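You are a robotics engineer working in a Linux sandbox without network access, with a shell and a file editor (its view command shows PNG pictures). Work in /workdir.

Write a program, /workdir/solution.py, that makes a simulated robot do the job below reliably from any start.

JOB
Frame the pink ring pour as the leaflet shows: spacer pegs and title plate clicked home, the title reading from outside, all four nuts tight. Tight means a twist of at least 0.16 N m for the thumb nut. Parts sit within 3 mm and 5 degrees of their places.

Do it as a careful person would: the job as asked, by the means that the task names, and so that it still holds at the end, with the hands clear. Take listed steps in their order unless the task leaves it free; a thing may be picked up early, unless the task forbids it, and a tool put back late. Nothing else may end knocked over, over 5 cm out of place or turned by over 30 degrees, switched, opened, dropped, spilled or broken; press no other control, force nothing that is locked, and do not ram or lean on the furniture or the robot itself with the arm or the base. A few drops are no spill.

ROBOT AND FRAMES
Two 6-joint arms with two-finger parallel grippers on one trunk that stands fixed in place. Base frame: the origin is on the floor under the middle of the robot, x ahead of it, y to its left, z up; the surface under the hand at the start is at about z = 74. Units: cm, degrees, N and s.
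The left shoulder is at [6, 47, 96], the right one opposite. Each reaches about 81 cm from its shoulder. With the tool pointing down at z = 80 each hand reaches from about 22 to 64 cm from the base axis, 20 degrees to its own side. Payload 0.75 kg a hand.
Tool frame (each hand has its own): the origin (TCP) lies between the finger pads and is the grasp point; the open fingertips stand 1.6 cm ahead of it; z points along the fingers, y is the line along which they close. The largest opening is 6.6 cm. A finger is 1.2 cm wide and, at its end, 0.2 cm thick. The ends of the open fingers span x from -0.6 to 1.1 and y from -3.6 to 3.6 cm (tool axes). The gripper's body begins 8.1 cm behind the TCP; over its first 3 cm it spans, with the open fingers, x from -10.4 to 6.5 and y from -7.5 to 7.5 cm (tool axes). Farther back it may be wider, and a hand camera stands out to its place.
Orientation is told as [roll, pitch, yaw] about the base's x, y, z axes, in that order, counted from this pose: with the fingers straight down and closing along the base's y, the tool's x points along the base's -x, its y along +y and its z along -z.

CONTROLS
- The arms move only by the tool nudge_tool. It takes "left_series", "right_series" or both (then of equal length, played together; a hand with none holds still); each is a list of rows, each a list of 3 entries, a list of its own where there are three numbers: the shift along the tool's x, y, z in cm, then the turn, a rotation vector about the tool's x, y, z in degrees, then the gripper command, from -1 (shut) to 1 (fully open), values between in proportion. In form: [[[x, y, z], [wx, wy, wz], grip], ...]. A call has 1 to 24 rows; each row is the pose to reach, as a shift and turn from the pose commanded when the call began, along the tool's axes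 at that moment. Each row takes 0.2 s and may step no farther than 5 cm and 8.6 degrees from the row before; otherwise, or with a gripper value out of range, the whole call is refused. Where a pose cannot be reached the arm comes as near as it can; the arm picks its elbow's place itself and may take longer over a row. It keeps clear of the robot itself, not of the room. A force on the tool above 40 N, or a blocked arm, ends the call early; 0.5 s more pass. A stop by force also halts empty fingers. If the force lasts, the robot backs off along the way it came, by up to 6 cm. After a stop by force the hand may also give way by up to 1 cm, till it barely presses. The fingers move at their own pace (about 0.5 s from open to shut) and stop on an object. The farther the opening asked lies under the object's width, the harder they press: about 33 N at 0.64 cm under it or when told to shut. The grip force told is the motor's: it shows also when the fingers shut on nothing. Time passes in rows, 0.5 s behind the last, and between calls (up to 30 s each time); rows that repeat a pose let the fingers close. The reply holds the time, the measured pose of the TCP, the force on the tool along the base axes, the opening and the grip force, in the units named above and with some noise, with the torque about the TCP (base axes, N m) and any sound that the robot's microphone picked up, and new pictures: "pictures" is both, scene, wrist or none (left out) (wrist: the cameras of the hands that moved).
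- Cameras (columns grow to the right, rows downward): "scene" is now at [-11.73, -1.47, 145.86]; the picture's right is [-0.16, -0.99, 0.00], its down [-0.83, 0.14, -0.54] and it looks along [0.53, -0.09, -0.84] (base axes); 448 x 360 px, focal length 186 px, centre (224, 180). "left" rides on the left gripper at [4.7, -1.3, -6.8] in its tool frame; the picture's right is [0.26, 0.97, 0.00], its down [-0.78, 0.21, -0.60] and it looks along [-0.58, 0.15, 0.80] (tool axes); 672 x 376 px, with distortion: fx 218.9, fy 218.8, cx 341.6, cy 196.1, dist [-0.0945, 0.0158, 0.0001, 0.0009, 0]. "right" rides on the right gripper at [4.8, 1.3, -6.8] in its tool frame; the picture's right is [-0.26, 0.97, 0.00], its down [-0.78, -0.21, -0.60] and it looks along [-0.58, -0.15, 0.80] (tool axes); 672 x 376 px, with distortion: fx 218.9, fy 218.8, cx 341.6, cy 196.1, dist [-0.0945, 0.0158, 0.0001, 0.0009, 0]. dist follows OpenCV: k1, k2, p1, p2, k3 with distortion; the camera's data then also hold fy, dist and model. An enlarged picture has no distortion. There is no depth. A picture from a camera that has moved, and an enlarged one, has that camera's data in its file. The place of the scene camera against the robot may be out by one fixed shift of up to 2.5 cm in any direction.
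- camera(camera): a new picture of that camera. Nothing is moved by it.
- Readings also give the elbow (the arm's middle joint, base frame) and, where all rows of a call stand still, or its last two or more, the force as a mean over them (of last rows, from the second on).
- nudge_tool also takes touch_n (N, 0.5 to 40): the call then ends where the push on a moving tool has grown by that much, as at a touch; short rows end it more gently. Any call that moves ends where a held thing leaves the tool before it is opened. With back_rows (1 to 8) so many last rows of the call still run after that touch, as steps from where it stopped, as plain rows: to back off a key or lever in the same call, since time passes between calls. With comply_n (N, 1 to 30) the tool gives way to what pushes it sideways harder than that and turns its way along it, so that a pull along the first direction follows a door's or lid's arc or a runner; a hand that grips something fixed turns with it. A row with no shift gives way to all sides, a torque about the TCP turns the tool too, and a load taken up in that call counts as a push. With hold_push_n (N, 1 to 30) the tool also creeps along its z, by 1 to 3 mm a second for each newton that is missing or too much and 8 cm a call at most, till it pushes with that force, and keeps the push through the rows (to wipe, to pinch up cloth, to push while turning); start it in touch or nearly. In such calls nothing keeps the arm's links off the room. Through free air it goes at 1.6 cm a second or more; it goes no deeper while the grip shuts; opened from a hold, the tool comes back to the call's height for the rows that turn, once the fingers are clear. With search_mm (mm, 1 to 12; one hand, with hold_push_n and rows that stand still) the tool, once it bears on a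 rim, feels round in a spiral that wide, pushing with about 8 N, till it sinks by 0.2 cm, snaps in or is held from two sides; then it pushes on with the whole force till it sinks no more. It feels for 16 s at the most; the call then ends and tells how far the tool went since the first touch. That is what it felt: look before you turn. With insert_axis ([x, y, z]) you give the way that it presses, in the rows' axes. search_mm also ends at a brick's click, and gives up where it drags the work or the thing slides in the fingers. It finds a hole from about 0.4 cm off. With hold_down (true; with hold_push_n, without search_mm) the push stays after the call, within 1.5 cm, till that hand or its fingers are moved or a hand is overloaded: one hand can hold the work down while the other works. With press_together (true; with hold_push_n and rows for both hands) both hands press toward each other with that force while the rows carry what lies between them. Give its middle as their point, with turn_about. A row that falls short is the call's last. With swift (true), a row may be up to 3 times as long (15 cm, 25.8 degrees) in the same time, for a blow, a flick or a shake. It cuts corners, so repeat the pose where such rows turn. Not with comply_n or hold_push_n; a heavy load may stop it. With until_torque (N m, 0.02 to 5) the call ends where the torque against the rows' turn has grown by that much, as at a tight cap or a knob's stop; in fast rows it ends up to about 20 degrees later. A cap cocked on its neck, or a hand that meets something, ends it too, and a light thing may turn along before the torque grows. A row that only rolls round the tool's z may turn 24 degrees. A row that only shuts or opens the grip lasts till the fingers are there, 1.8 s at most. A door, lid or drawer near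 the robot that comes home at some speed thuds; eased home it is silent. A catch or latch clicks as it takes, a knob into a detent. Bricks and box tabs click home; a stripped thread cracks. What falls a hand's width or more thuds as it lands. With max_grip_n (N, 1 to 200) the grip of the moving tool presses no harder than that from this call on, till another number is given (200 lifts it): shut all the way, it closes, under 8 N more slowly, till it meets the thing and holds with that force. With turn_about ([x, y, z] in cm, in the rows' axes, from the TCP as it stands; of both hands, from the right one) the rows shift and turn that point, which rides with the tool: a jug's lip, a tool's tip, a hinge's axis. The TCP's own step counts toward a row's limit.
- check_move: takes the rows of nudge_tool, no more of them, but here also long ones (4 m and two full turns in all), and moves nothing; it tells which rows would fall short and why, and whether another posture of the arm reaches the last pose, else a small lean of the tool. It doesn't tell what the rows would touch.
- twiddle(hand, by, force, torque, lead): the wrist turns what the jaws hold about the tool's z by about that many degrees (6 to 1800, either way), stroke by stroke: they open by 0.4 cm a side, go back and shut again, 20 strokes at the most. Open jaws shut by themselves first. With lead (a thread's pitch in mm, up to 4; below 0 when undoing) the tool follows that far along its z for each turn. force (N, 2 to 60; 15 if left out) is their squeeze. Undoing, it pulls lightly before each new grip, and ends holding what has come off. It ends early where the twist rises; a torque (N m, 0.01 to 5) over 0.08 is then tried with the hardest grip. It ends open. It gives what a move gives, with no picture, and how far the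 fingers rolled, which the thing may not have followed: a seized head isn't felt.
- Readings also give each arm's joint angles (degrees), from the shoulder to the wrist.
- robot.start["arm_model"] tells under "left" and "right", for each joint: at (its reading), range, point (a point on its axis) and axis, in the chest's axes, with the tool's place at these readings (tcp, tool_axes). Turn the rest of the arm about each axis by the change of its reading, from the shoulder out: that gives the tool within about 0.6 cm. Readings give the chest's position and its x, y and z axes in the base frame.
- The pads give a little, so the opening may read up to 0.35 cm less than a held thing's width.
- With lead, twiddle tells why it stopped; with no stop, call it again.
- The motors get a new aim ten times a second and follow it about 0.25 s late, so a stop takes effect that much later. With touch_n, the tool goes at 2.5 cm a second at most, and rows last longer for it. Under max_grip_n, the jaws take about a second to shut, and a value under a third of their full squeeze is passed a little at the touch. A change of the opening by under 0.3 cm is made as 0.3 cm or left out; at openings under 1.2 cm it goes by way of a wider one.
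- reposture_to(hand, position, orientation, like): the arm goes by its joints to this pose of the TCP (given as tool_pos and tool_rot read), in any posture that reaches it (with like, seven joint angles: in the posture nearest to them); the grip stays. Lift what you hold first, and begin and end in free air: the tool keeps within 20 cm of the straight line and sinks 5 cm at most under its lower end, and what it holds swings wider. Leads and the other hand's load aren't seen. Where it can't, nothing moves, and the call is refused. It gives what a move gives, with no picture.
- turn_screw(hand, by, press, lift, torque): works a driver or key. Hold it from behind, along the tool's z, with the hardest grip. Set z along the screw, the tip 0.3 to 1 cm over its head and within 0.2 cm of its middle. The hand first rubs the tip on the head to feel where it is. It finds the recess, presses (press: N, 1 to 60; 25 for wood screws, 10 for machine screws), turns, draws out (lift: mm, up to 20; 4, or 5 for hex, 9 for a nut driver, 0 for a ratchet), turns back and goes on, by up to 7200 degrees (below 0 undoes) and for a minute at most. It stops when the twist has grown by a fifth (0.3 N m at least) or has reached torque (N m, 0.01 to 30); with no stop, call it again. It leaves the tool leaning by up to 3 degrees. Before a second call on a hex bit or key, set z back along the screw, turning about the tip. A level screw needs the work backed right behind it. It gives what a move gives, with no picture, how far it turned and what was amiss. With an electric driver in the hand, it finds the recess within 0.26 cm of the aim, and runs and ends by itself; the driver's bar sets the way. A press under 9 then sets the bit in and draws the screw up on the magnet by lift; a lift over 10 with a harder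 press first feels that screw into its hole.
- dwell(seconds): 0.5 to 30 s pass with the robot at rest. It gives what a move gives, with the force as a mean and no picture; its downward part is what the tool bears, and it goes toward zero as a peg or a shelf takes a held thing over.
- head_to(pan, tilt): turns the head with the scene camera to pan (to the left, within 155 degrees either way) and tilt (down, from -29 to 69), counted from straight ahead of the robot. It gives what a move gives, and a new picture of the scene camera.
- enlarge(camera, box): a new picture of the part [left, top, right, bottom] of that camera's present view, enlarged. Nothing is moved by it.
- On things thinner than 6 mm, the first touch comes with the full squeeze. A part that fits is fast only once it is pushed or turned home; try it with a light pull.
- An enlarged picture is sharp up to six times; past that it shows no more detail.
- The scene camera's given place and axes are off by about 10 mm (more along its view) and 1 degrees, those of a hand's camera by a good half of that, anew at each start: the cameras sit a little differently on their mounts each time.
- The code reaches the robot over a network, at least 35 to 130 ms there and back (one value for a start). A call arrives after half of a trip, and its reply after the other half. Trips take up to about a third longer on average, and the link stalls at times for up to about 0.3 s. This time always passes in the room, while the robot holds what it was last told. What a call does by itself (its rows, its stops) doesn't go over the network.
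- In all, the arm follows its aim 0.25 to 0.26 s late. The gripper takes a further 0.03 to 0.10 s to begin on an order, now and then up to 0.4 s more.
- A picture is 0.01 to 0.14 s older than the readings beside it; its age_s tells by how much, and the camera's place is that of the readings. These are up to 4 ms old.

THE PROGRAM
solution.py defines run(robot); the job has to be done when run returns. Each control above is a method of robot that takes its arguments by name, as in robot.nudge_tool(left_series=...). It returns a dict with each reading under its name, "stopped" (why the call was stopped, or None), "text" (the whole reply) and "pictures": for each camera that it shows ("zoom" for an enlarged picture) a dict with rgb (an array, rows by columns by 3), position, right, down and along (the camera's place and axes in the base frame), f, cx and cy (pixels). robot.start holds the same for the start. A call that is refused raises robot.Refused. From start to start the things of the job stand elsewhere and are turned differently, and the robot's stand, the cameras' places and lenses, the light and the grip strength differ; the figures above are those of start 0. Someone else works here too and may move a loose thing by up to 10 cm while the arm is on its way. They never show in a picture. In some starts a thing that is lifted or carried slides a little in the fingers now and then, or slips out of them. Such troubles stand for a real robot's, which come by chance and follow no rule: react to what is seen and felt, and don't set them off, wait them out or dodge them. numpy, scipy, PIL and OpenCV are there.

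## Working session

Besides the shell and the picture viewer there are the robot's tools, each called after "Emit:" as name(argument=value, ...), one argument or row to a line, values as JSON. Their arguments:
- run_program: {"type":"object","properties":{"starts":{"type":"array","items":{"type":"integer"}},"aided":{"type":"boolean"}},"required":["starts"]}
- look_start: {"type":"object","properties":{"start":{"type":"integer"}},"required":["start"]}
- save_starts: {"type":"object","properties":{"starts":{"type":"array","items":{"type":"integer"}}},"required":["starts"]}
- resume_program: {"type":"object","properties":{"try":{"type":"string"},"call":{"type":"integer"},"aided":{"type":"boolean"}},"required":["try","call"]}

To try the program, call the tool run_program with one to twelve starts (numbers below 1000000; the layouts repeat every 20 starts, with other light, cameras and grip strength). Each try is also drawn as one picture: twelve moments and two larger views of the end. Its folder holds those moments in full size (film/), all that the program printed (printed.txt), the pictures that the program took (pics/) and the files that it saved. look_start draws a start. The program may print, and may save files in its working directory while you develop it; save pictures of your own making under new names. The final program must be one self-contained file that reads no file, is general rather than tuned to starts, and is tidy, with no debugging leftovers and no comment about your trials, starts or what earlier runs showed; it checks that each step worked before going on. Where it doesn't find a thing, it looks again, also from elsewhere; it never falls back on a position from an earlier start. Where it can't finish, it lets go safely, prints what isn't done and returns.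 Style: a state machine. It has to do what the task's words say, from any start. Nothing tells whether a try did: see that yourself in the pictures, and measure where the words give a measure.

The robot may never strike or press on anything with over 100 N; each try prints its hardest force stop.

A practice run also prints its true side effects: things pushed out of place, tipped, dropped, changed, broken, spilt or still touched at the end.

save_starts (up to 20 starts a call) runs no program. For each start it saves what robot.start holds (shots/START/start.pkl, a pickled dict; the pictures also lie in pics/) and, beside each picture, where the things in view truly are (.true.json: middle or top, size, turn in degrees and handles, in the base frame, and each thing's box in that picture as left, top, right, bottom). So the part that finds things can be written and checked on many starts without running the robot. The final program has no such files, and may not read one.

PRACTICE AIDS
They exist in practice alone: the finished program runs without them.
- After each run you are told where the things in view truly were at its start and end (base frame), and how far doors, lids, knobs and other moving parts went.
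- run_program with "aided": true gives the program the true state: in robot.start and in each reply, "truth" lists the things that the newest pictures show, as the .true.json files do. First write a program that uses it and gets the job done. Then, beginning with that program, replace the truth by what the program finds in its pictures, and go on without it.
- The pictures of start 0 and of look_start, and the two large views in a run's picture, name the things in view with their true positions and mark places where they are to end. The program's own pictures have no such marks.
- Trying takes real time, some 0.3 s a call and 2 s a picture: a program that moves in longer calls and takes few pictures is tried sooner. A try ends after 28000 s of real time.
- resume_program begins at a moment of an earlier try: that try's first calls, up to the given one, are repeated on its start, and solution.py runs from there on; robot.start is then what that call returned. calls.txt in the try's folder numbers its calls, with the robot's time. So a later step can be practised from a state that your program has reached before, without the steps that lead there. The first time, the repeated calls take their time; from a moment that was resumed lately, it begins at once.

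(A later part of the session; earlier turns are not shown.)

```bash
cd /workdir; cat src/f_finding.py
```

```text
# ---------------------------------------------------------------------------- finding the parts

SURE = 0.68  # the least quality of a fit that is believed


class Map:
    """Some pictures redrawn as a map of the work board, true for things at one height above it.

    `red`, `blue` and `light` are logarithmic, and counted from the board's own colour.
    """

    STEP = 0.2

    def __init__(self, pictures, board, height, others):
        xs, ys = np.arange(-20.6, 17, self.STEP), np.arange(-52, 52, self.STEP)
        local = np.stack(np.meshgrid(xs, ys, [height], indexing="ij"), -1)[:, :, 0]
        self.points, self.yaw, self.before_leaflet = apply(board, local), yaw_of(board), local[..., 0] < 15
        colour, nearest = np.ones(local.shape, np.float32), np.full(local.shape[:2], np.inf)
        for picture in pictures:
            off_centre = abs(picture.pixels(self.points) / picture.rgb.shape[1::-1] - 0.5).max(-1)
            better = picture.shows(self.points) & (off_centre < nearest)
            better[better] = picture.unblocked(self.points[better], others, 0.3)
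            colour[better], nearest[better] = picture.colours(self.points)[better], off_centre[better]
        self.seen, logs = nearest < np.inf, np.log(colour + 3)
        layers = np.stack([logs[..., 0] - logs[..., 1], logs[..., 2] - logs[..., 1], logs[..., 1]], -1)
        ground = layers[self.seen & (abs(local[..., 0] + 2) < 15) & (abs(local[..., 1]) < 37)]
        if len(ground) > 100:
            ground = ground[ground[:, 2] > np.percentile(ground[:, 2], 90) - 0.8]
            blueness = ground[:, 1] - ground[:, 0]
            layers -= np.median(ground[blueness >= np.percentile(blueness, 65)], 0)
        self.red, self.blue, self.light = np.moveaxis(layers, -1, 0)

    def like(self, red, blue, spread):
        return np.exp(-((self.red - red) ** 2 + (self.blue - blue) ** 2) / spread ** 2) * self.seen

    def brass(self):
        return np.clip(-self.blue - 1.5 * self.red, 0, 0.4) / 0.4 * (self.red > 0.12) * (self.light > -1) * self.seen

    def patches(self, field, length, width, least, rim=0.0, clear=0.8):
        """The poses of patches of this size that a field fills, best first. What lies round them counts against."""
        span = np.arange(-length / 2 - 2, length / 2 + 2.1, self.STEP)
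        xs, ys = np.meshgrid(span - span.mean(), span - span.mean(), indexing="ij")
        angles, scores = [0] if length == width else np.arange(-90, 90, 60 / length), []

        def off_axis(x, y, angle):
            along, across = np.tensordot(rot_z(-angle)[:2, :2], [x, y], 1)
            return np.hypot(np.maximum(abs(along) - (length - width) / 2, 0), across) - width / 2

        for angle in angles:
            off = off_axis(xs, ys, angle)
            inner, outer = off <= 0, abs(off - clear - 0.4) < 0.4
            kernel = inner / inner.sum() - rim * outer / outer.sum()
            scores.append(cv2.filter2D(field.astype(np.float32), -1, kernel, borderType=cv2.BORDER_CONSTANT))
        best, score, found = np.argmax(scores, 0), np.max(scores, 0), []
        while score.max() > least and len(found) < 8:
            place = np.unravel_index(score.argmax(), score.shape)
            point, yaw = self.points[place], angles[best[place]] + self.yaw
            found.append(flat(*point, yaw))
            x, y, _ = np.moveaxis(self.points - point, -1, 0)
            score[off_axis(x, y, yaw) < 0.7 * width] = 0
        return found

    def small_things(self, back, with_nuts=True):
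        """Pegs, nuts and the plate, each where it would be if it stood upright on the board."""
        brass = self.brass()
        nuts = self.patches((brass > 0.75) * 1.0, 1.8, 1.8, 0.42, 1.5) if with_nuts else []
        for T in nuts:
            brass[np.linalg.norm(self.points - T[:3, 3], axis=-1) < 1.7] = 0
        plates = [T @ flat(0, 0, 0, 90) for T in self.patches(np.minimum(brass / 0.45, 1), 5.4, 1.2, 0.25, 0.7)[:1]]
        white = self.like(0.1, -0.1, 0.075) * (self.light > -0.4)
        white[abs(apply(inverse(back), self.points)[..., :2]).max(-1) < 7] *= 0.72  # the grommets are white too
        pegs = self.patches(white * self.before_leaflet, 2.2, 2.2, 0.4, 1.0)
        return [Thing(kind, shift(z=kind.rest - 1) @ T) for kind, found in ((PEGS, pegs), (NUTS, nuts), (PLATES, plates))
                for T in found]


def find_painting(pictures, board, others):
    chart = Map(pictures, board, 4.2, others)
    pink = (chart.red + 0.6 * chart.blue > 0.27) * chart.seen
    fits = []
    for T in chart.patches(pink, 15, 15, 0.3)[:1]:
        picture = facing(pictures, T)
        for yaw in (0, -8, 8, -18, 18, -30, 30):
            guess = slide_to_edges(picture, PAINTING, T @ flat(0, 0, -1.8, yaw), 24, others)
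            fits.append(Fit([picture], PAINTING, guess, (2, 2, 0.1, 0.5, 0.5, 8), others=others))
    best = best_fit(fits)
    return [Thing(PAINTINGS, best.pose)] if best and best.quality > 0.45 else []


def find_rails(pictures, board, others):
    chart, rails = Map(pictures, board, RAIL_HEIGHT, others), []
    for T in chart.patches(chart.like(0.32, -0.48, 0.11), 19, 2.2, 0.45, 0.2, 1.4):
        picture, fits = facing(pictures, T), []
        for shape in (LOWER_RAIL, UPPER_RAIL):
            for along in (-1.5, 1.5):
                guess = slide_to_edges(picture, shape, T @ shift(along, 0, -RAIL_HEIGHT), 12, others)
                fits.append((Fit([picture], shape, guess, (2, 2, 0.15, 4, 0.5, 4), (6, 4, 3, 2), others), shape))
        fit, shape = max(fits, key=lambda pair: pair[0].quality)
        is_rack = np.mean(RACKS[0].gap(apply(inverse(board) @ fit.pose, LOWER_RAILS.footprint)) < 0.5) > 0.4
        is_new = all(abs(apply(inverse(rail.pose), fit.pose[:3, 3])[1]) > 2 for rail in rails)
        if fit.quality > 0.66 and is_new and not is_rack:
            kind = UPPER_RAILS if shape is UPPER_RAIL else DRILLED_RAILS if is_drilled(picture, fit.pose) else LOWER_RAILS
            rails.append(Thing(kind, fit.pose))
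    return rails


def is_drilled(picture, T):
    """Whether a rail has the plate's two dark holes in its top."""
    patch = np.stack(np.meshgrid(np.linspace(-0.7, 0.7, 15), np.linspace(-0.7, 0.7, 15), [RAIL_HEIGHT]), -1)[:, :, 0]
    lights = [picture.colours(apply(T, patch + [x, 0, 0])).mean(-1) for x in (-1.8, 1.8)]
    return all(light.min() < 0.72 * np.median(light) for light in lights)


def facing(pictures, T):
    """The picture that has a place nearest its middle."""
    return min(pictures, key=lambda picture: abs(picture.pixels(T[:3, 3]) / picture.rgb.shape[1::-1] - 0.5).max())


def legibility(picture, T):
    """How much the plate's face looks like its title, read the right way round."""
    face = np.stack(np.meshgrid(np.arange(0.45, -0.5, -0.05), np.arange(2.7, -2.75, -0.05), [0], indexing="ij"), -1)
    ink = -picture.colours(apply(T, face[:, :, 0])).mean(-1)
    return cv2.matchTemplate(ink, np.repeat(TITLE, 2, 0), cv2.TM_CCOEFF_NORMED).max()


def examine(thing, view, others, freedom=None):
    """Fit a thing to a hand's view of it: a wide picture and, for a small thing, an enlarged one."""
    kind, freedom = thing.kind, thing.kind.lying if freedom is None else freedom
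    upright, rng = levelled(thing.pose, thing.pose[2, 3]), np.random.default_rng(0)

    def slid(guess, picture):
        scale = picture.focal[0] / np.linalg.norm(guess[:3, 3] - picture.camera[:3, 3])
        return slide_to_edges(picture, kind.shape, guess, int(1.5 * scale), others, keep_level=not kind.small)

    def refined(guess, face_up):
        fit = Fit(view[-1:] if kind.small else view, kind.shape, guess, freedom, (12, 8, 5, 3, 3), others)
        if kind is PLATES and face_up:
            fit.pose = max(fit.pose, fit.pose @ flat(0, 0, 0, 180), key=lambda T: legibility(view[-1], T))
            fit.quality = min(fit.quality, legibility(view[-1], fit.pose)) + 0.1
        fit.quality *= min(fit.count / 45, 1)
        return fit

    def shaken(guess):
        return guess @ twist(rng.normal(size=6) * np.minimum(freedom, [0.3] * 3 + [15] * 3) * 0.7)

    def ranked(fits):
        return sorted(fits, key=lambda fit: -fit.quality)

    def best_of(guesses, face_up):
        rough = ranked(Fit(view[:1], kind.shape, slid(T, view[0]), freedom, (6, 4, 3, 2, 2), others) for T in guesses)
        fits = ranked(refined(T, face_up) for T in guesses[:1] + [fit.pose for fit in rough[:3]])
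        for k, guess in enumerate(guesses + [shaken(guesses[k % len(guesses)]) for k in range(14)]):
            if fits[0].quality < 0.88:
                fits = ranked(fits + [refined(T, face_up) for T in (slid(guess, view[-1]), shaken(fits[k % 2].pose))])
        return fits[0]

    best = best_of([thing.pose] + [upright @ T for T in kind.tilts], True)
    if best.quality < kind.doubtful:
        freedom = np.maximum(freedom, (0, 0, 0.5, 1, 3, 0))
        other = best_of([thing.pose] if thing.has_fallen() else [upright @ T for T in kind.fallen], False)
        return other if other.quality > max(best.quality + 0.05, 0.78) else best
    return best
```

```bash
cd /workdir; cat src/a_geometry.py src/b_vision.py src/d_shapes.py
```

```text
"""Frame the pink ring pour as the leaflet shows.

Lengths are in cm and angles in degrees. Poses are 4 x 4 matrices in the base frame.
"""
import re
from contextlib import contextmanager

import cv2
import numpy as np
from scipy.optimize import least_squares
from scipy.spatial import ConvexHull
from scipy.spatial.transform import Rotation


class Setback(Exception):
    """A step did not work out. The state machine lets go, looks again and retries."""


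# ---------------------------------------------------------------------------- geometry

UP = np.array([0.0, 0.0, 1.0])
TOOL_DOWN = np.diag([-1.0, 1.0, -1.0])


def pose(R=None, p=(0, 0, 0)):
    T = np.eye(4)
    T[:3, 3] = p
    if R is not None:
        T[:3, :3] = R
    return T


def shift(x=0.0, y=0.0, z=0.0):
    return pose(None, (x, y, z))


def inverse(T):
    return pose(T[:3, :3].T, -T[:3, :3].T @ T[:3, 3])


def apply(T, points):
    return np.asarray(points, float) @ T[:3, :3].T + T[:3, 3]


def unit(v):
    return v / np.maximum(np.linalg.norm(v, axis=-1, keepdims=True), 1e-9)


def turn(vector):
    return Rotation.from_rotvec(np.array(vector, float), degrees=True).as_matrix()


def turn_of(T):
    return Rotation.from_matrix(T[:3, :3]).as_rotvec(degrees=True)


def twist(x):
    """The pose made of a shift x[:3] and a rotation vector x[3:]."""
    return pose(turn(x[3:]), x[:3])


def twist_of(T):
    return np.r_[T[:3, 3], turn_of(T)]


def rot_y(angle):
    c, s = np.cos(np.radians(angle)), np.sin(np.radians(angle))
    return np.array([[c, 0, s], [0, 1, 0], [-s, 0, c]])


def rot_z(angle):
    c, s = np.cos(np.radians(angle)), np.sin(np.radians(angle))
    return np.array([[c, -s, 0], [s, c, 0], [0, 0, 1]])


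def heading(v):
    return np.degrees(np.arctan2(v[1], v[0]))


def yaw_of(T):
    return heading(T[:3, 0])


def tilt_of(T):
    return np.degrees(np.arccos(np.clip(T[2, 2], -1, 1)))


def wrap(angle, period=360):
    return (angle + period / 2) % period - period / 2


def flat(x, y, z, yaw=0.0):
    return pose(rot_z(yaw), (x, y, z))


def levelled(T, z):
    return flat(T[0, 3], T[1, 3], z, yaw_of(T))


def lean(azimuth, angle):
    """The rotation that swings a downward direction by `angle` toward `azimuth`."""
    return turn(rot_z(azimuth) @ [0, -angle, 0])


def distance(A, B):
    """How far apart two poses are, seen from above."""
    return float(np.hypot(*(A[:2, 3] - B[:2, 3])))


def angle_between(A, B):
    return np.degrees(np.arccos(np.clip(((A[:3, :3] * B[:3, :3]).sum() - 1) / 2, -1, 1)))


def near(A, B, length, angle):
    return distance(A, B) < length and angle_between(A, B) < angle


def between(A, B, share):
    return pose(A[:3, :3] @ turn(share * turn_of(inverse(A) @ B)), A[:3, 3] + share * (B[:3, 3] - A[:3, 3]))


# ---------------------------------------------------------------------------- pictures and outline fitting

DARK, LIGHT, WARM, BLUISH = (-0.6, -0.6, -0.6), (0.6, 0.6, 0.6), (0.7, 0, -0.7), (0, 0, 1)


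class Picture:
    """A picture with its lens model, the camera's pose, and the solids that hide part of the view."""

    def __init__(self, data):
        self.rgb = data["rgb"]
        self.smooth = cv2.GaussianBlur(self.rgb.astype(np.float32), (0, 0), 0.7)
        self.focal = np.array([data["f"], data.get("fy", data["f"])])
        self.centre = np.array([data["cx"], data["cy"]]) - 0.5
        self.lens = data.get("dist", np.zeros(5))
        U, _, V = np.linalg.svd(np.stack([data["right"], data["down"], data["along"]], 1))
        self.told = pose(U @ V, data["position"])
        self.camera = self.told
        self.blockers = []

    def _distort(self, x):
        k1, k2, p1, p2 = self.lens[:4]
        a, b = x[..., :1], x[..., 1:]
        r2 = np.minimum(a * a + b * b, 4.5)
        skew = np.concatenate([2 * p1 * a * b + p2 * (r2 + 2 * a * a), p1 * (r2 + 2 * b * b) + 2 * p2 * a * b], -1)
        return (x * (1 + k1 * r2 + k2 * r2 * r2) + skew) * self.focal + self.centre

    def pixels(self, points):
        local = apply(inverse(self.camera), points)
        return self._distort(local[..., :2] / np.maximum(local[..., 2:], 0.1))

    def rays(self, pixels):
        pixels = np.asarray(pixels, float)
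        x = (pixels - self.centre) / self.focal
        for _ in range(12):
            x = x + (pixels - self._distort(x)) / self.focal
        return unit(np.concatenate([x, np.ones_like(x[..., :1])], -1)) @ self.camera[:3, :3].T

    def on_level(self, pixels, z):
        """Where the rays through these pixels meet the height z."""
        rays, eye = self.rays(pixels), self.camera[:3, 3]
        return eye + rays * (z - eye[2]) / rays[..., 2:]

    def shows(self, points, margin=3):
        local, pixels = apply(inverse(self.camera), points), self.pixels(points)
        ahead = (local[..., 2] > 1) & (np.hypot(local[..., 0], local[..., 1]) < 2.1 * local[..., 2])
        size = np.array(self.rgb.shape[1::-1])
        return ahead & ((pixels > margin) & (pixels < size - 1 - margin)).all(-1)

    def unblocked(self, points, others=(), margin=0.08):
        free = self.shows(points)
        for solids, T in list(self.blockers) + list(others):
            local, eye = apply(inverse(T), points), apply(inverse(T), self.camera[:3, 3])
            for solid in solids:
                free &= ~solid.hides(local, eye, margin)
        return free

    def sample(self, pixels, image=None):
        grid = pixels.astype(np.float32).reshape(-1, pixels.shape[-2], 2)
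        image = self.smooth if image is None else image
        values = cv2.remap(image, grid[..., 0], grid[..., 1], cv2.INTER_LINEAR, borderMode=cv2.BORDER_REPLICATE)
        return values.reshape(*pixels.shape[:-1], -1)

    def colours(self, points):
        return self.sample(self.pixels(points))


def outside(excess):
    """The signed distance to a solid, from how far a point lies beyond each pair of its faces."""
    return np.linalg.norm(np.maximum(excess, 0), axis=-1) + np.minimum(excess.max(-1), 0)


def least_gap(points, solids, limit=3.0):
    """For each set of points (last but one axis), its distance to the nearest of some posed shapes."""
    least = np.full(points.shape[:-2], limit)
    cloud = points.reshape(-1, 3)
    middle = (cloud.min(0) + cloud.max(0)) / 2
    radius = np.linalg.norm(cloud - middle, axis=1).max()
    for shape, T in solids:
        close = [solid for solid in shape if solid.gap(apply(inverse(T), middle)) < radius + limit]
        local = apply(inverse(T), points) if close else None
        for solid in close:
            least = np.minimum(least, solid.gap(local).min(-1))
    return least


class Box:
    """A block. `edges` gives rows of point, direction and whether the point is on the silhouette."""

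    def __init__(self, low, high, tone=None, step=0.5, creases=True):
        self.low, self.high = np.array(low, float), np.array(high, float)
        self.middle, self.tone, self.step, self.creases = (self.low + self.high) / 2, tone, step, creases

    def edges(self, eye):
        rows = [np.zeros((0, 7))]
        faces = [((lo, e < lo), (hi, e > hi)) for lo, hi, e in zip(self.low, self.high, eye)]
        for a in range(3):
            b, c = (a + 1) % 3, (a + 2) % 3
            length = self.high[a] - self.low[a]
            n = max(2, int(length / self.step + 0.3))
            for at_b, seen_b in faces[b]:
                for at_c, seen_c in faces[c]:
                    if seen_b != seen_c or (seen_b and self.creases):
                        row = np.zeros((n, 7))
                        row[:, a] = self.low[a] + (np.arange(n) + 0.5) / n * length
                        row[:, [b, c, 3 + a, 6]] = at_b, at_c, 1, seen_b != seen_c
                        rows.append(row)
        return np.concatenate(rows)

    def hides(self, points, eye, margin=-0.02):
        way = eye - points
        way = np.where(abs(way) < 1e-9, 1e-9, way)
        a, b = (self.low - margin - points) / way, (self.high + margin - points) / way
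        return np.maximum(np.minimum(a, b).max(1), 0) < np.minimum(np.maximum(a, b).min(1), 1)

    def gap(self, points):
        return outside(abs(points - self.middle) - (self.high - self.low) / 2)

    def placed(self, T):
        """This block, shifted and turned by quarter turns."""
        corners = apply(T, [self.low, self.high])
        return Box(corners.min(0), corners.max(0), self.tone, self.step, self.creases)


class Cone:
    """An upright cylinder or blunt cone; with equal heights, a circle drawn on a face."""

    def __init__(self, xy, heights, radii, tone=None, count=24, rims=(True, True), step=0.25):
        self.foot = np.array([*xy, 0.0])
        self.heights, self.radii = np.broadcast_to(heights, 2), np.broadcast_to(radii, 2)
        self.middle, self.tone, self.rims, self.step = self.foot + UP * self.heights.mean(), tone, rims, step
        self.length = self.heights[1] - self.heights[0]
        self.slope = (self.radii[1] - self.radii[0]) / self.length if self.length else 0.0
        angles = (np.arange(count) + 0.5) * 2 * np.pi / count
        self.spokes = np.stack([np.cos(angles), np.sin(angles), 0 * angles], 1)

    def edges(self, eye):
        eye, solid = eye - self.foot, self.length > 0
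        radius_at_eye = self.radii[0] + self.slope * (eye[2] - self.heights[0])
        front = (self.spokes @ eye > radius_at_eye) & solid
        caps = (eye[2] < self.heights[0], eye[2] > self.heights[1])
        rows = [np.zeros((0, 7))]
        for end in (0, 1)[0 if solid else 1:]:
            if self.rims[end]:
                rim = self.foot + self.spokes * self.radii[end] + UP * self.heights[end]
                rows.append(np.column_stack([rim, np.cross(UP, self.spokes), front != caps[end]])[front | caps[end]])
        away = np.hypot(eye[0], eye[1])
        if solid and self.step and away > abs(radius_at_eye):
            n = max(2, int(self.length / self.step + 0.3))
            for sign in (-1, 1):
                angle = np.arctan2(eye[1], eye[0]) + sign * np.arccos(radius_at_eye / away)
                a, b = self.foot + np.outer(self.radii, [np.cos(angle), np.sin(angle), 0]) + np.outer(self.heights, UP)
                line = a + (np.arange(n)[:, None] + 0.5) / n * (b - a)
                rows.append(np.column_stack([line, np.tile(unit(b - a), (n, 1)), np.ones(n)]))
        return np.concatenate(rows)

    def hides(self, points, eye, margin=-0.025):
        hit = np.zeros(len(points), bool)
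        if self.length <= 0:
            return hit
        way, points = eye - points, points - self.foot
        rise = np.where(abs(way[:, 2]) < 1e-9, 1e-9, way[:, 2])
        a, b = (self.heights[0] - margin - points[:, 2]) / rise, (self.heights[1] + margin - points[:, 2]) / rise
        first, last = np.maximum(np.minimum(a, b), 0), np.minimum(np.maximum(a, b), 1)
        radius, growth = self.radii[0] + margin + self.slope * (points[:, 2] - self.heights[0]), self.slope * rise
        square = (way[:, :2] ** 2).sum(1) - growth ** 2
        nearest = (radius * growth - (points[:, :2] * way[:, :2]).sum(1)) / np.where(abs(square) < 1e-9, 1e-9, square)
        for t in (first, last, np.clip(nearest, first, last)):
            hit |= np.linalg.norm(points[:, :2] + t[:, None] * way[:, :2], axis=1) < radius + growth * t
        return hit & (first < last)

    def gap(self, points):
        x, y, z = np.moveaxis(points - self.middle, -1, 0)
        radius = self.radii.mean() + self.slope * np.clip(z, -self.length / 2, self.length / 2)
        return outside(np.stack([np.hypot(x, y) - radius, abs(z) - self.length / 2], -1))

    def placed(self, T):
        return Cone(apply(T, self.foot)[:2], self.heights + T[2, 3], self.radii, self.tone, len(self.spokes),
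                    self.rims, self.step)


class Hull:
    """A convex solid that only hides other things."""

    def __init__(self, corners):
        self.planes = np.unique(ConvexHull(corners).equations.round(6), axis=0)

    def hides(self, points, eye, margin=0.0):
        outside = points @ self.planes[:, :3].T + self.planes[:, 3] - margin
        rate = (eye - points) @ self.planes[:, :3].T
        rate = np.where(abs(rate) < 1e-9, 1e-9, rate)
        t = -outside / rate
        return np.maximum(np.where(rate < 0, t, -9).max(1), 0) < np.minimum(np.where(rate > 0, t, 9).min(1), 1)


class Outline:
    """The visible edge points of a shape in one picture, with their inward normals in pixels."""

    def __init__(self, picture, shape, T, others=()):
        eye = apply(inverse(T), picture.camera[:3, 3])
        rows = [solid.edges(eye) for solid in shape]
        owner = np.concatenate([np.full(len(r), i) for i, r in enumerate(rows)])
        rows = np.concatenate(rows)
        self.kept = picture.unblocked(apply(T, rows[:, :3]), others)
        for i, solid in enumerate(shape):
            self.kept &= ~solid.hides(rows[:, :3], eye) | (owner == i)
        rows, self.owner = rows[self.kept], owner[self.kept]
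        self.picture, self.points = picture, rows[:, :3]
        self.pixels = picture.pixels(apply(T, self.points))
        self.along = unit(picture.pixels(apply(T, self.points + 0.01 * rows[:, 3:6])) - self.pixels)
        normals = self.along[:, ::-1] * [-1, 1]
        middles = np.array([solid.middle for solid in shape])[self.owner]
        inward = picture.pixels(apply(T, self.points + 0.01 * unit(middles - self.points))) - self.pixels
        self.normals = normals * np.where((normals * inward).sum(1) < 0, -1, 1)[:, None]
        lit_from_above = T[2, 2] > 0.5
        self.tones = np.array([solid.tone or (0, 0, 0) for solid in shape])[self.owner] * rows[:, 6:] * lit_from_above

    def strength(self, steps):
        """How strong colour steps are, with little credit for those that go against a solid's tone."""
        return np.linalg.norm(steps, axis=-1) * np.where((steps * self.tones[:, None]).sum(-1) < 0, 0.1, 1)

    def seek(self, reach):
        """Find, within `reach` pixels of each point, the edge that it belongs to."""
        offsets = np.arange(-reach - 2, reach + 2.1, 0.5)
        line = self.pixels[:, None] + offsets[None, :, None] * self.normals[:, None]
        values = sum(self.picture.sample(line + k * self.along[:, None]) for k in (-0.7, 0, 0.7)) / 3
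        offsets, step = offsets[2:-2], self.strength(values[:, 3:-1] - values[:, 1:-3])
        inner = step[:, 1:-1]
        peaks = (inner >= step[:, :-2]) & (inner > step[:, 2:])
        score = peaks * np.sqrt(np.minimum(inner, 30)) * np.exp(-0.5 * (offsets[1:-1] / (0.7 * reach)) ** 2)
        best, each = score.argmax(1) + 1, np.arange(len(score))
        a, b, c = step[each, best - 1], step[each, best], step[each, best + 1]
        found = offsets[best] + np.clip(0.25 * (a - c) / np.minimum(a - 2 * b + c, -1e-6), -0.3, 0.3)
        self.found = self.pixels + found[:, None] * self.normals
        self.weights = np.where(score.max(1) > 0, np.clip((b - 2) / 5, 0, 1), 0)

    def misses(self, T):
        return ((self.picture.pixels(apply(T, self.points)) - self.found) * self.normals).sum(1)


class Fit:
    """The pose of a shape that best matches the edges in some pictures.

    `freedom` tells how far the pose may stray from the guess: three shifts and three turns in its own axes.
    `quality` is the share of the visible outline that lies on an edge.
    """

    def __init__(self, pictures, shape, guess, freedom, reaches=(8, 5, 3, 2, 2), others=()):
        stiffness, x = np.diag(1 / np.array(freedom, float) ** 2), np.zeros(6)
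        self.pose, self.quality, self.count, self.outlines = guess, 0.0, 0, []
        for reach in reaches:
            outlines = [Outline(picture, shape, guess @ twist(x), others) for picture in pictures]
            outlines = [outline for outline in outlines if len(outline.points)]
            if sum(len(outline.points) for outline in outlines) < 8:
                return
            for outline in outlines:
                outline.seek(reach)
            trust = np.concatenate([outline.weights for outline in outlines])

            def misses(change):
                T = guess @ twist(change)
                return np.concatenate([outline.misses(T) for outline in outlines])

            miss = misses(x)
            slopes = np.stack([(misses(x + 1e-3 * axis) - miss) / 1e-3 for axis in np.eye(6)], 1)
            for _ in range(5):
                weights = trust / (1 + (miss / (0.3 * reach)) ** 2) ** 2
                normal = slopes.T @ (slopes * weights[:, None]) + stiffness
                step = -np.linalg.solve(normal, slopes.T @ (weights * miss) + stiffness @ x)
                x, miss = x + step, miss + slopes @ step
        self.pose, self.outlines, self.spread = guess @ twist(x), outlines, np.linalg.inv(normal)
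        self.matched = (abs(miss) < 1.2) & (trust > 0.3)
        self.owner = np.concatenate([outline.owner for outline in outlines])
        self.quality, self.count = self.matched.mean(), len(miss)


def best_fit(fits):
    return max(fits, key=lambda fit: fit.quality, default=None)


def slide_to_edges(picture, shape, guess, reach, others=(), keep_level=True):
    """Shift a guess by up to `reach` pixels to where its outline covers the strongest edges."""
    outline = Outline(picture, shape, guess, others)
    if len(outline.points) < 8:
        return guess
    stride = max(2.0, reach / 32)
    image = cv2.GaussianBlur(picture.smooth, (0, 0), 0.75 * stride)
    steps = np.arange(-reach, reach + 1, stride)
    offsets = np.stack(np.meshgrid(steps, steps), -1).reshape(-1, 2)
    places = outline.pixels[:, None] + offsets[None]
    slopes = sum(picture.sample(places, cv2.Sobel(image, -1, 1 - k, k) / 8) * outline.normals[:, None, k:k + 1]
                 for k in (0, 1))
    offset = offsets[np.minimum(outline.strength(slopes), 6).mean(0).argmax()]
    middle = apply(guess, outline.points.mean(0))
    goal = picture.pixels(middle) + offset
    if keep_level:
        return shift(*(picture.on_level(goal, middle[2]) - middle)) @ guess
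    eye = picture.camera[:3, 3]
    swing = turn(np.degrees(np.cross(unit(middle - eye), picture.rays(goal))))
    return pose(swing, eye - swing @ eye) @ guess


# ---------------------------------------------------------------------------- the kit
# Origins: the frame back's top face, a peg's disc top, a nut's top, the plate's face, a rail's and the picture's foot.

BACK_HEIGHT, STUD_TOP, STUD_AT, GROMMET_AT, RAIL_HEIGHT = 1.1, 3.8, 9.8, 4.25, 2.8
ON_ITS_SIDE = 64  # the tilt beyond which a part has fallen over
CORNERS = np.array([(-1, -1), (-1, 1), (1, 1), (1, -1)])
SLAB = [Box((-11, -11, -0.88), (11, 11, 0), DARK, 0.4)]
STUDS = ([Cone(corner * STUD_AT, (0, 3.5), 0.285, BLUISH, 8, (False, False)) for corner in CORNERS]
         + [Cone(corner * STUD_AT, STUD_TOP, 0.2, None, 8) for corner in CORNERS])
GROMMETS = ([Cone(corner * GROMMET_AT, 0, 0.76, LIGHT, 16) for corner in CORNERS]
            + [Cone(corner * GROMMET_AT, 0, 0.37, DARK, 12) for corner in CORNERS])
BACK = SLAB + STUDS + GROMMETS
PEG = [Cone((0, 0), (-0.8, 0), 1.3, LIGHT, 40), Cone((0, 0), (0, 0.4), 0.7, None, 12, (True, False), 0),
       Cone((0, 0), (0.4, 1.1), (0.7, 0.2), None, 14, (False, True), 0.2),
       Cone((0, 0), (-1.33, -0.8), 0.3, None, 10, (False, True), 0.15),
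       Cone((0, 0), (-1.5, -1.33), (0.2, 0.3), None, 10, (True, False), 0)]
NUT = [Cone((0, 0), (-1.2, -0.1), 0.99, WARM, 32, (True, False), 0.15), Cone((0, 0), 0, 0.935, None, 32),
       Cone((0, 0), 0, 0.333, DARK, 16)]
PLATE = [Box((-0.79, -2.9, -0.49), (0.79, 2.9, 0), WARM, 0.2)] + [
    Cone((0, side * 1.8), (-1.05, -0.49), 0.19, None, 6) for side in (-1, 1)]
TITLE = np.array([[mark == "#" for mark in row] for row in (
    "########...##..###...##...#######.......#######....######...###....##..########.......###....######.",
    "##.....##..##..####..##..##.....#.......##....##.###....###.###....##..##....##......#.##........##.",
    "########...##..#..##.##..##...####......########.##......##.###....##..########........##.......##..",
    "##...###...##..#...####..##.....##......##.......###....###.###....##..##..###.........##......##...",
    "##.....##..##..#....###...########......##.........#######...#######...##....##......######...##....")], np.float32)
PAINTING = [Box((-7.6, -7.6, 0), (7.6, 7.6, 1.8), None, 0.4)]


def rail_shape(low, high):
    """A rail whose half laps lie between these heights."""
    return ([Box((-8.56, -1.2, 0), (8.56, 1.2, RAIL_HEIGHT), WARM, 0.4),
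             Box((-11, -1.2, low), (-8.56, 1.2, high), WARM, 0.25), Box((8.56, -1.2, low), (11, 1.2, high), WARM, 0.25)]
            + [Cone((end * STUD_AT, 0), high, 0.44, DARK, 12) for end in (-1, 1)])


LOWER_RAIL, UPPER_RAIL = rail_shape(0, 1.37), rail_shape(1.43, RAIL_HEIGHT)
PLATE_HOLES = [Cone((side * 1.8, 0), RAIL_HEIGHT, 0.3, DARK, 12) for side in (-1, 1)]


# The work board, about the middle of the frame's place on it: its top, the racks for the small parts, the bars
# that carry the picture, the table, and the room that the leaflet behind it takes up.
BOARD = [Box((-18.5, -38, -0.6), (15, 38, 0), None, 1.0, False)]
RACKS = [Box((-11.5, 14.3, 0), (-8.9, 32.7, 0.9), WARM), Box((-16.2, -2.6, 0), (-14.8, 2.6, 0.7), WARM)]
BARS = [Box((-4.2, y - 0.6, 0), (10, y + 0.6, 2.4), WARM) for y in (20.5, 26.5)]
TABLE = [Box((-20, -90, -5), (60, 90, -0.6))]
LEAFLET = [Box((17 + 0.7 * z, -45, z), (60, 45, z + 3)) for z in range(0, 24, 3)]


class Kind:
    """A sort of part: its looks, how it may lie, and how the fingers may hold it.

    `half` is half its length and width, `rest` the height of its origin when it stands on level ground, `turns`
    are the turns that leave it unchanged, and `tilts` the ways it may lean. Each hold is a cost, the width between
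    the fingers and a tool pose in the part's axes; the fingers open `spare` wider than that. `mounting` are the
    holds by which it can be put on the frame. `lying` and `held` are the freedoms of its fits.

    Where a fit is poorer than `doubtful`, the poses in `fallen` are tried too. A fallen part is taken by a hold in
    `rolling`. `righting` lists sets of poses to let it go in: in the first it settles upright, the others lead there.
    """

    def __init__(self, name, shape, half, rest, turns, tilts, holds, spare, lying, held, mounting=None):
        self.name, self.shape, self.rest, self.spare = name, shape, rest, spare
        self.holds, self.mounting, self.lying, self.held = holds, mounting or holds, lying, held
        self.size, self.small = 2 * max(half) + 2.2, max(half) < 4
        xs, ys = (np.linspace(-h, h, 3 + int(h)) for h in half)
        self.footprint = np.array([(x, y, 0.3 - rest) for x in xs for y in ys])
        self.turns = [flat(0, 0, 0, angle) for angle in turns]
        self.tilts = [np.eye(4)] + list(tilts)
        self.doubtful, self.fallen, self.rolling, self.righting = 0, [], [], []


def tipped(angle, step=30):
    return [pose(lean(azimuth, angle)) for azimuth in range(0, 360, step)]


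def round_kind(name, shape, radius, rest, depth, tilt, toppling, fallen, mounting=None):
    holds = [((angle / 16) ** 2, 2 * radius, holding((0, 0, abs(angle) / 200 - depth), 0, angle))
             for angle in range(-32, 33, 8)]
    kind = Kind(name, shape, (radius, radius), rest, range(0, 360, 15), tipped(tilt), holds, 1.1,
                (1, 1, 1, 15, 15, 0.1), (0.3, 0.3, 0.3, 5, 5, 0.1), mounting)
    kind.doubtful = 0.8
    kind.fallen = [shift(z=radius - rest) @ T @ shift(*-shape[0].middle) for angle in fallen for T in tipped(angle)]
    kind.rolling = [(0, 2 * radius, holding(shape[0].middle, 0, side * angle) @ shift(z=0.3))
                    for side in (-1, 1) for angle in range(45, 136, 10)]
    kind.righting = [[shift(z=0.45) @ T for T in tipped(toppling, 60)], [shift(z=0.3) @ T for T in kind.fallen[-12::3]]]
    return kind


def rail_kind(name, shape):
    holds = [(abs(tilt) / 10 + (abs(x) / 4.5) ** 2, 2.4, holding((x, 0, 1.75), 0, tilt))
             for x in (-6, -4.5, -2.5, 0, 2.5, 4.5, 6) for tilt in (-25, -12, 0, 12, 25)]
    kind = Kind(name, shape, (11, 1.2), 0, (0, 180), [], holds, 0.8,
                (1, 1, 0.03, 0.2, 0.2, 5), (0.3, 0.1, 0.15, 0.4, 1, 1))
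    kind.doubtful = 0.88
    kind.fallen = [pose(rot_y(pitch), z * UP) for z, pitch in ((BACK_HEIGHT, 0), (1.5, -8), (1.5, 8))]
    return kind


def plate_kind():
    def hold(spin, tilt):
        """The fingertips stay above the plate's underside, so that they can push it home."""
        return holding((0, 0, 0.5 * np.sin(np.radians(abs(tilt))) - 0.47), spin, tilt)

    def rolled(angle, z=0.0):
        return [pose(rot_y(side * angle), z * UP) for side in (-1, 1)]

    holds = [((tilt / 16) ** 2, 1.58, hold(spin, tilt)) for spin in (-90, 90) for tilt in range(-32, 33, 8)]
    holds += [(1.5 + (tilt / 20) ** 2, 5.8, hold(spin, tilt)) for spin in (0, 180) for tilt in range(-48, 49, 8)]
    kind = Kind("title plate", PLATE, (0.8, 2.9), 1.1, (0,), rolled(30) + rolled(55), holds, 0.8,
                (1, 1, 1, 15, 15, 10), (0.3, 0.3, 0.3, 5, 5, 3))
    kind.doubtful, kind.fallen = 0.55, rolled(180, -1.1)[:1] + rolled(90, -0.3)
    kind.rolling = [(0, 5.8, holding((0, 0, -0.5), spin, side * angle))
                    for spin in (0, 180) for side in (-1, 1) for angle in range(55, 176, 10)]
    kind.righting = [rolled(43), rolled(96, -0.15), rolled(180, -0.95)[:1]]
    return kind


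NUT_GRIP = pose(TOOL_DOWN, (0, 0, 0.75))
PEGS = round_kind("spacer peg", PEG, 1.3, 1.5, 0.62, 33, 55, (90, 135))
NUTS = round_kind("thumb nut", NUT, 1.0, 1.2, 0.85, 25, 35, (90,), [(0, 2.0, NUT_GRIP)])
PLATES = plate_kind()
DRILLED_RAILS, LOWER_RAILS = rail_kind("drilled rail", LOWER_RAIL), rail_kind("lower rail", LOWER_RAIL)
UPPER_RAILS = rail_kind("upper rail", UPPER_RAIL)
PAINTINGS = Kind("picture", PAINTING, (7.6, 7.6), 0, (0,), [], [], WIDEST, (1, 1, 0.3, 2, 2, 3), (1, 1, 0.5, 4, 2, 3))


class Thing:
    """A loose part. `remembered` marks one that a hand has seen, and that the head may not see."""

    def __init__(self, kind, T, remembered=False):
        self.kind, self.pose, self.remembered = kind, T, remembered

    def solid(self):
        return self.kind.shape, self.pose

    def has_fallen(self):
        return bool(self.kind.rolling) and tilt_of(self.pose) > ON_ITS_SIDE


class Seat:
    """A place on the frame back for a part of some kind."""

    def __init__(self, kind, x, y, z, yaw=0):
        self.kind, self.pose = kind, flat(x, y, z, yaw)

    def outward(self, way):
        return way * unit(self.pose[:3, 3] * [1, 1, 0])


PEG_SEATS = [Seat(PEGS, *corner * GROMMET_AT, 0.8) for corner in CORNERS[::-1]]
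PAINTING_SEAT = Seat(PAINTINGS, 0, 0, 0.8)
LOWER_SEATS = [Seat(DRILLED_RAILS, -STUD_AT, 0, 0, 90), Seat(LOWER_RAILS, STUD_AT, 0, 0, 90)]
UPPER_SEATS = [Seat(UPPER_RAILS, 0, side * STUD_AT, 0) for side in (-1, 1)]
NUT_SEATS = [Seat(NUTS, *corner * STUD_AT, RAIL_HEIGHT + 1.2) for corner in CORNERS]
PLATE_SEAT = Seat(PLATES, -STUD_AT, 0, RAIL_HEIGHT + 0.5)
STEPS = [PEG_SEATS, [PAINTING_SEAT], LOWER_SEATS, UPPER_SEATS, NUT_SEATS, [PLATE_SEAT]]  # in the leaflet's order
SEATS = [seat for step in STEPS for seat in step]
```

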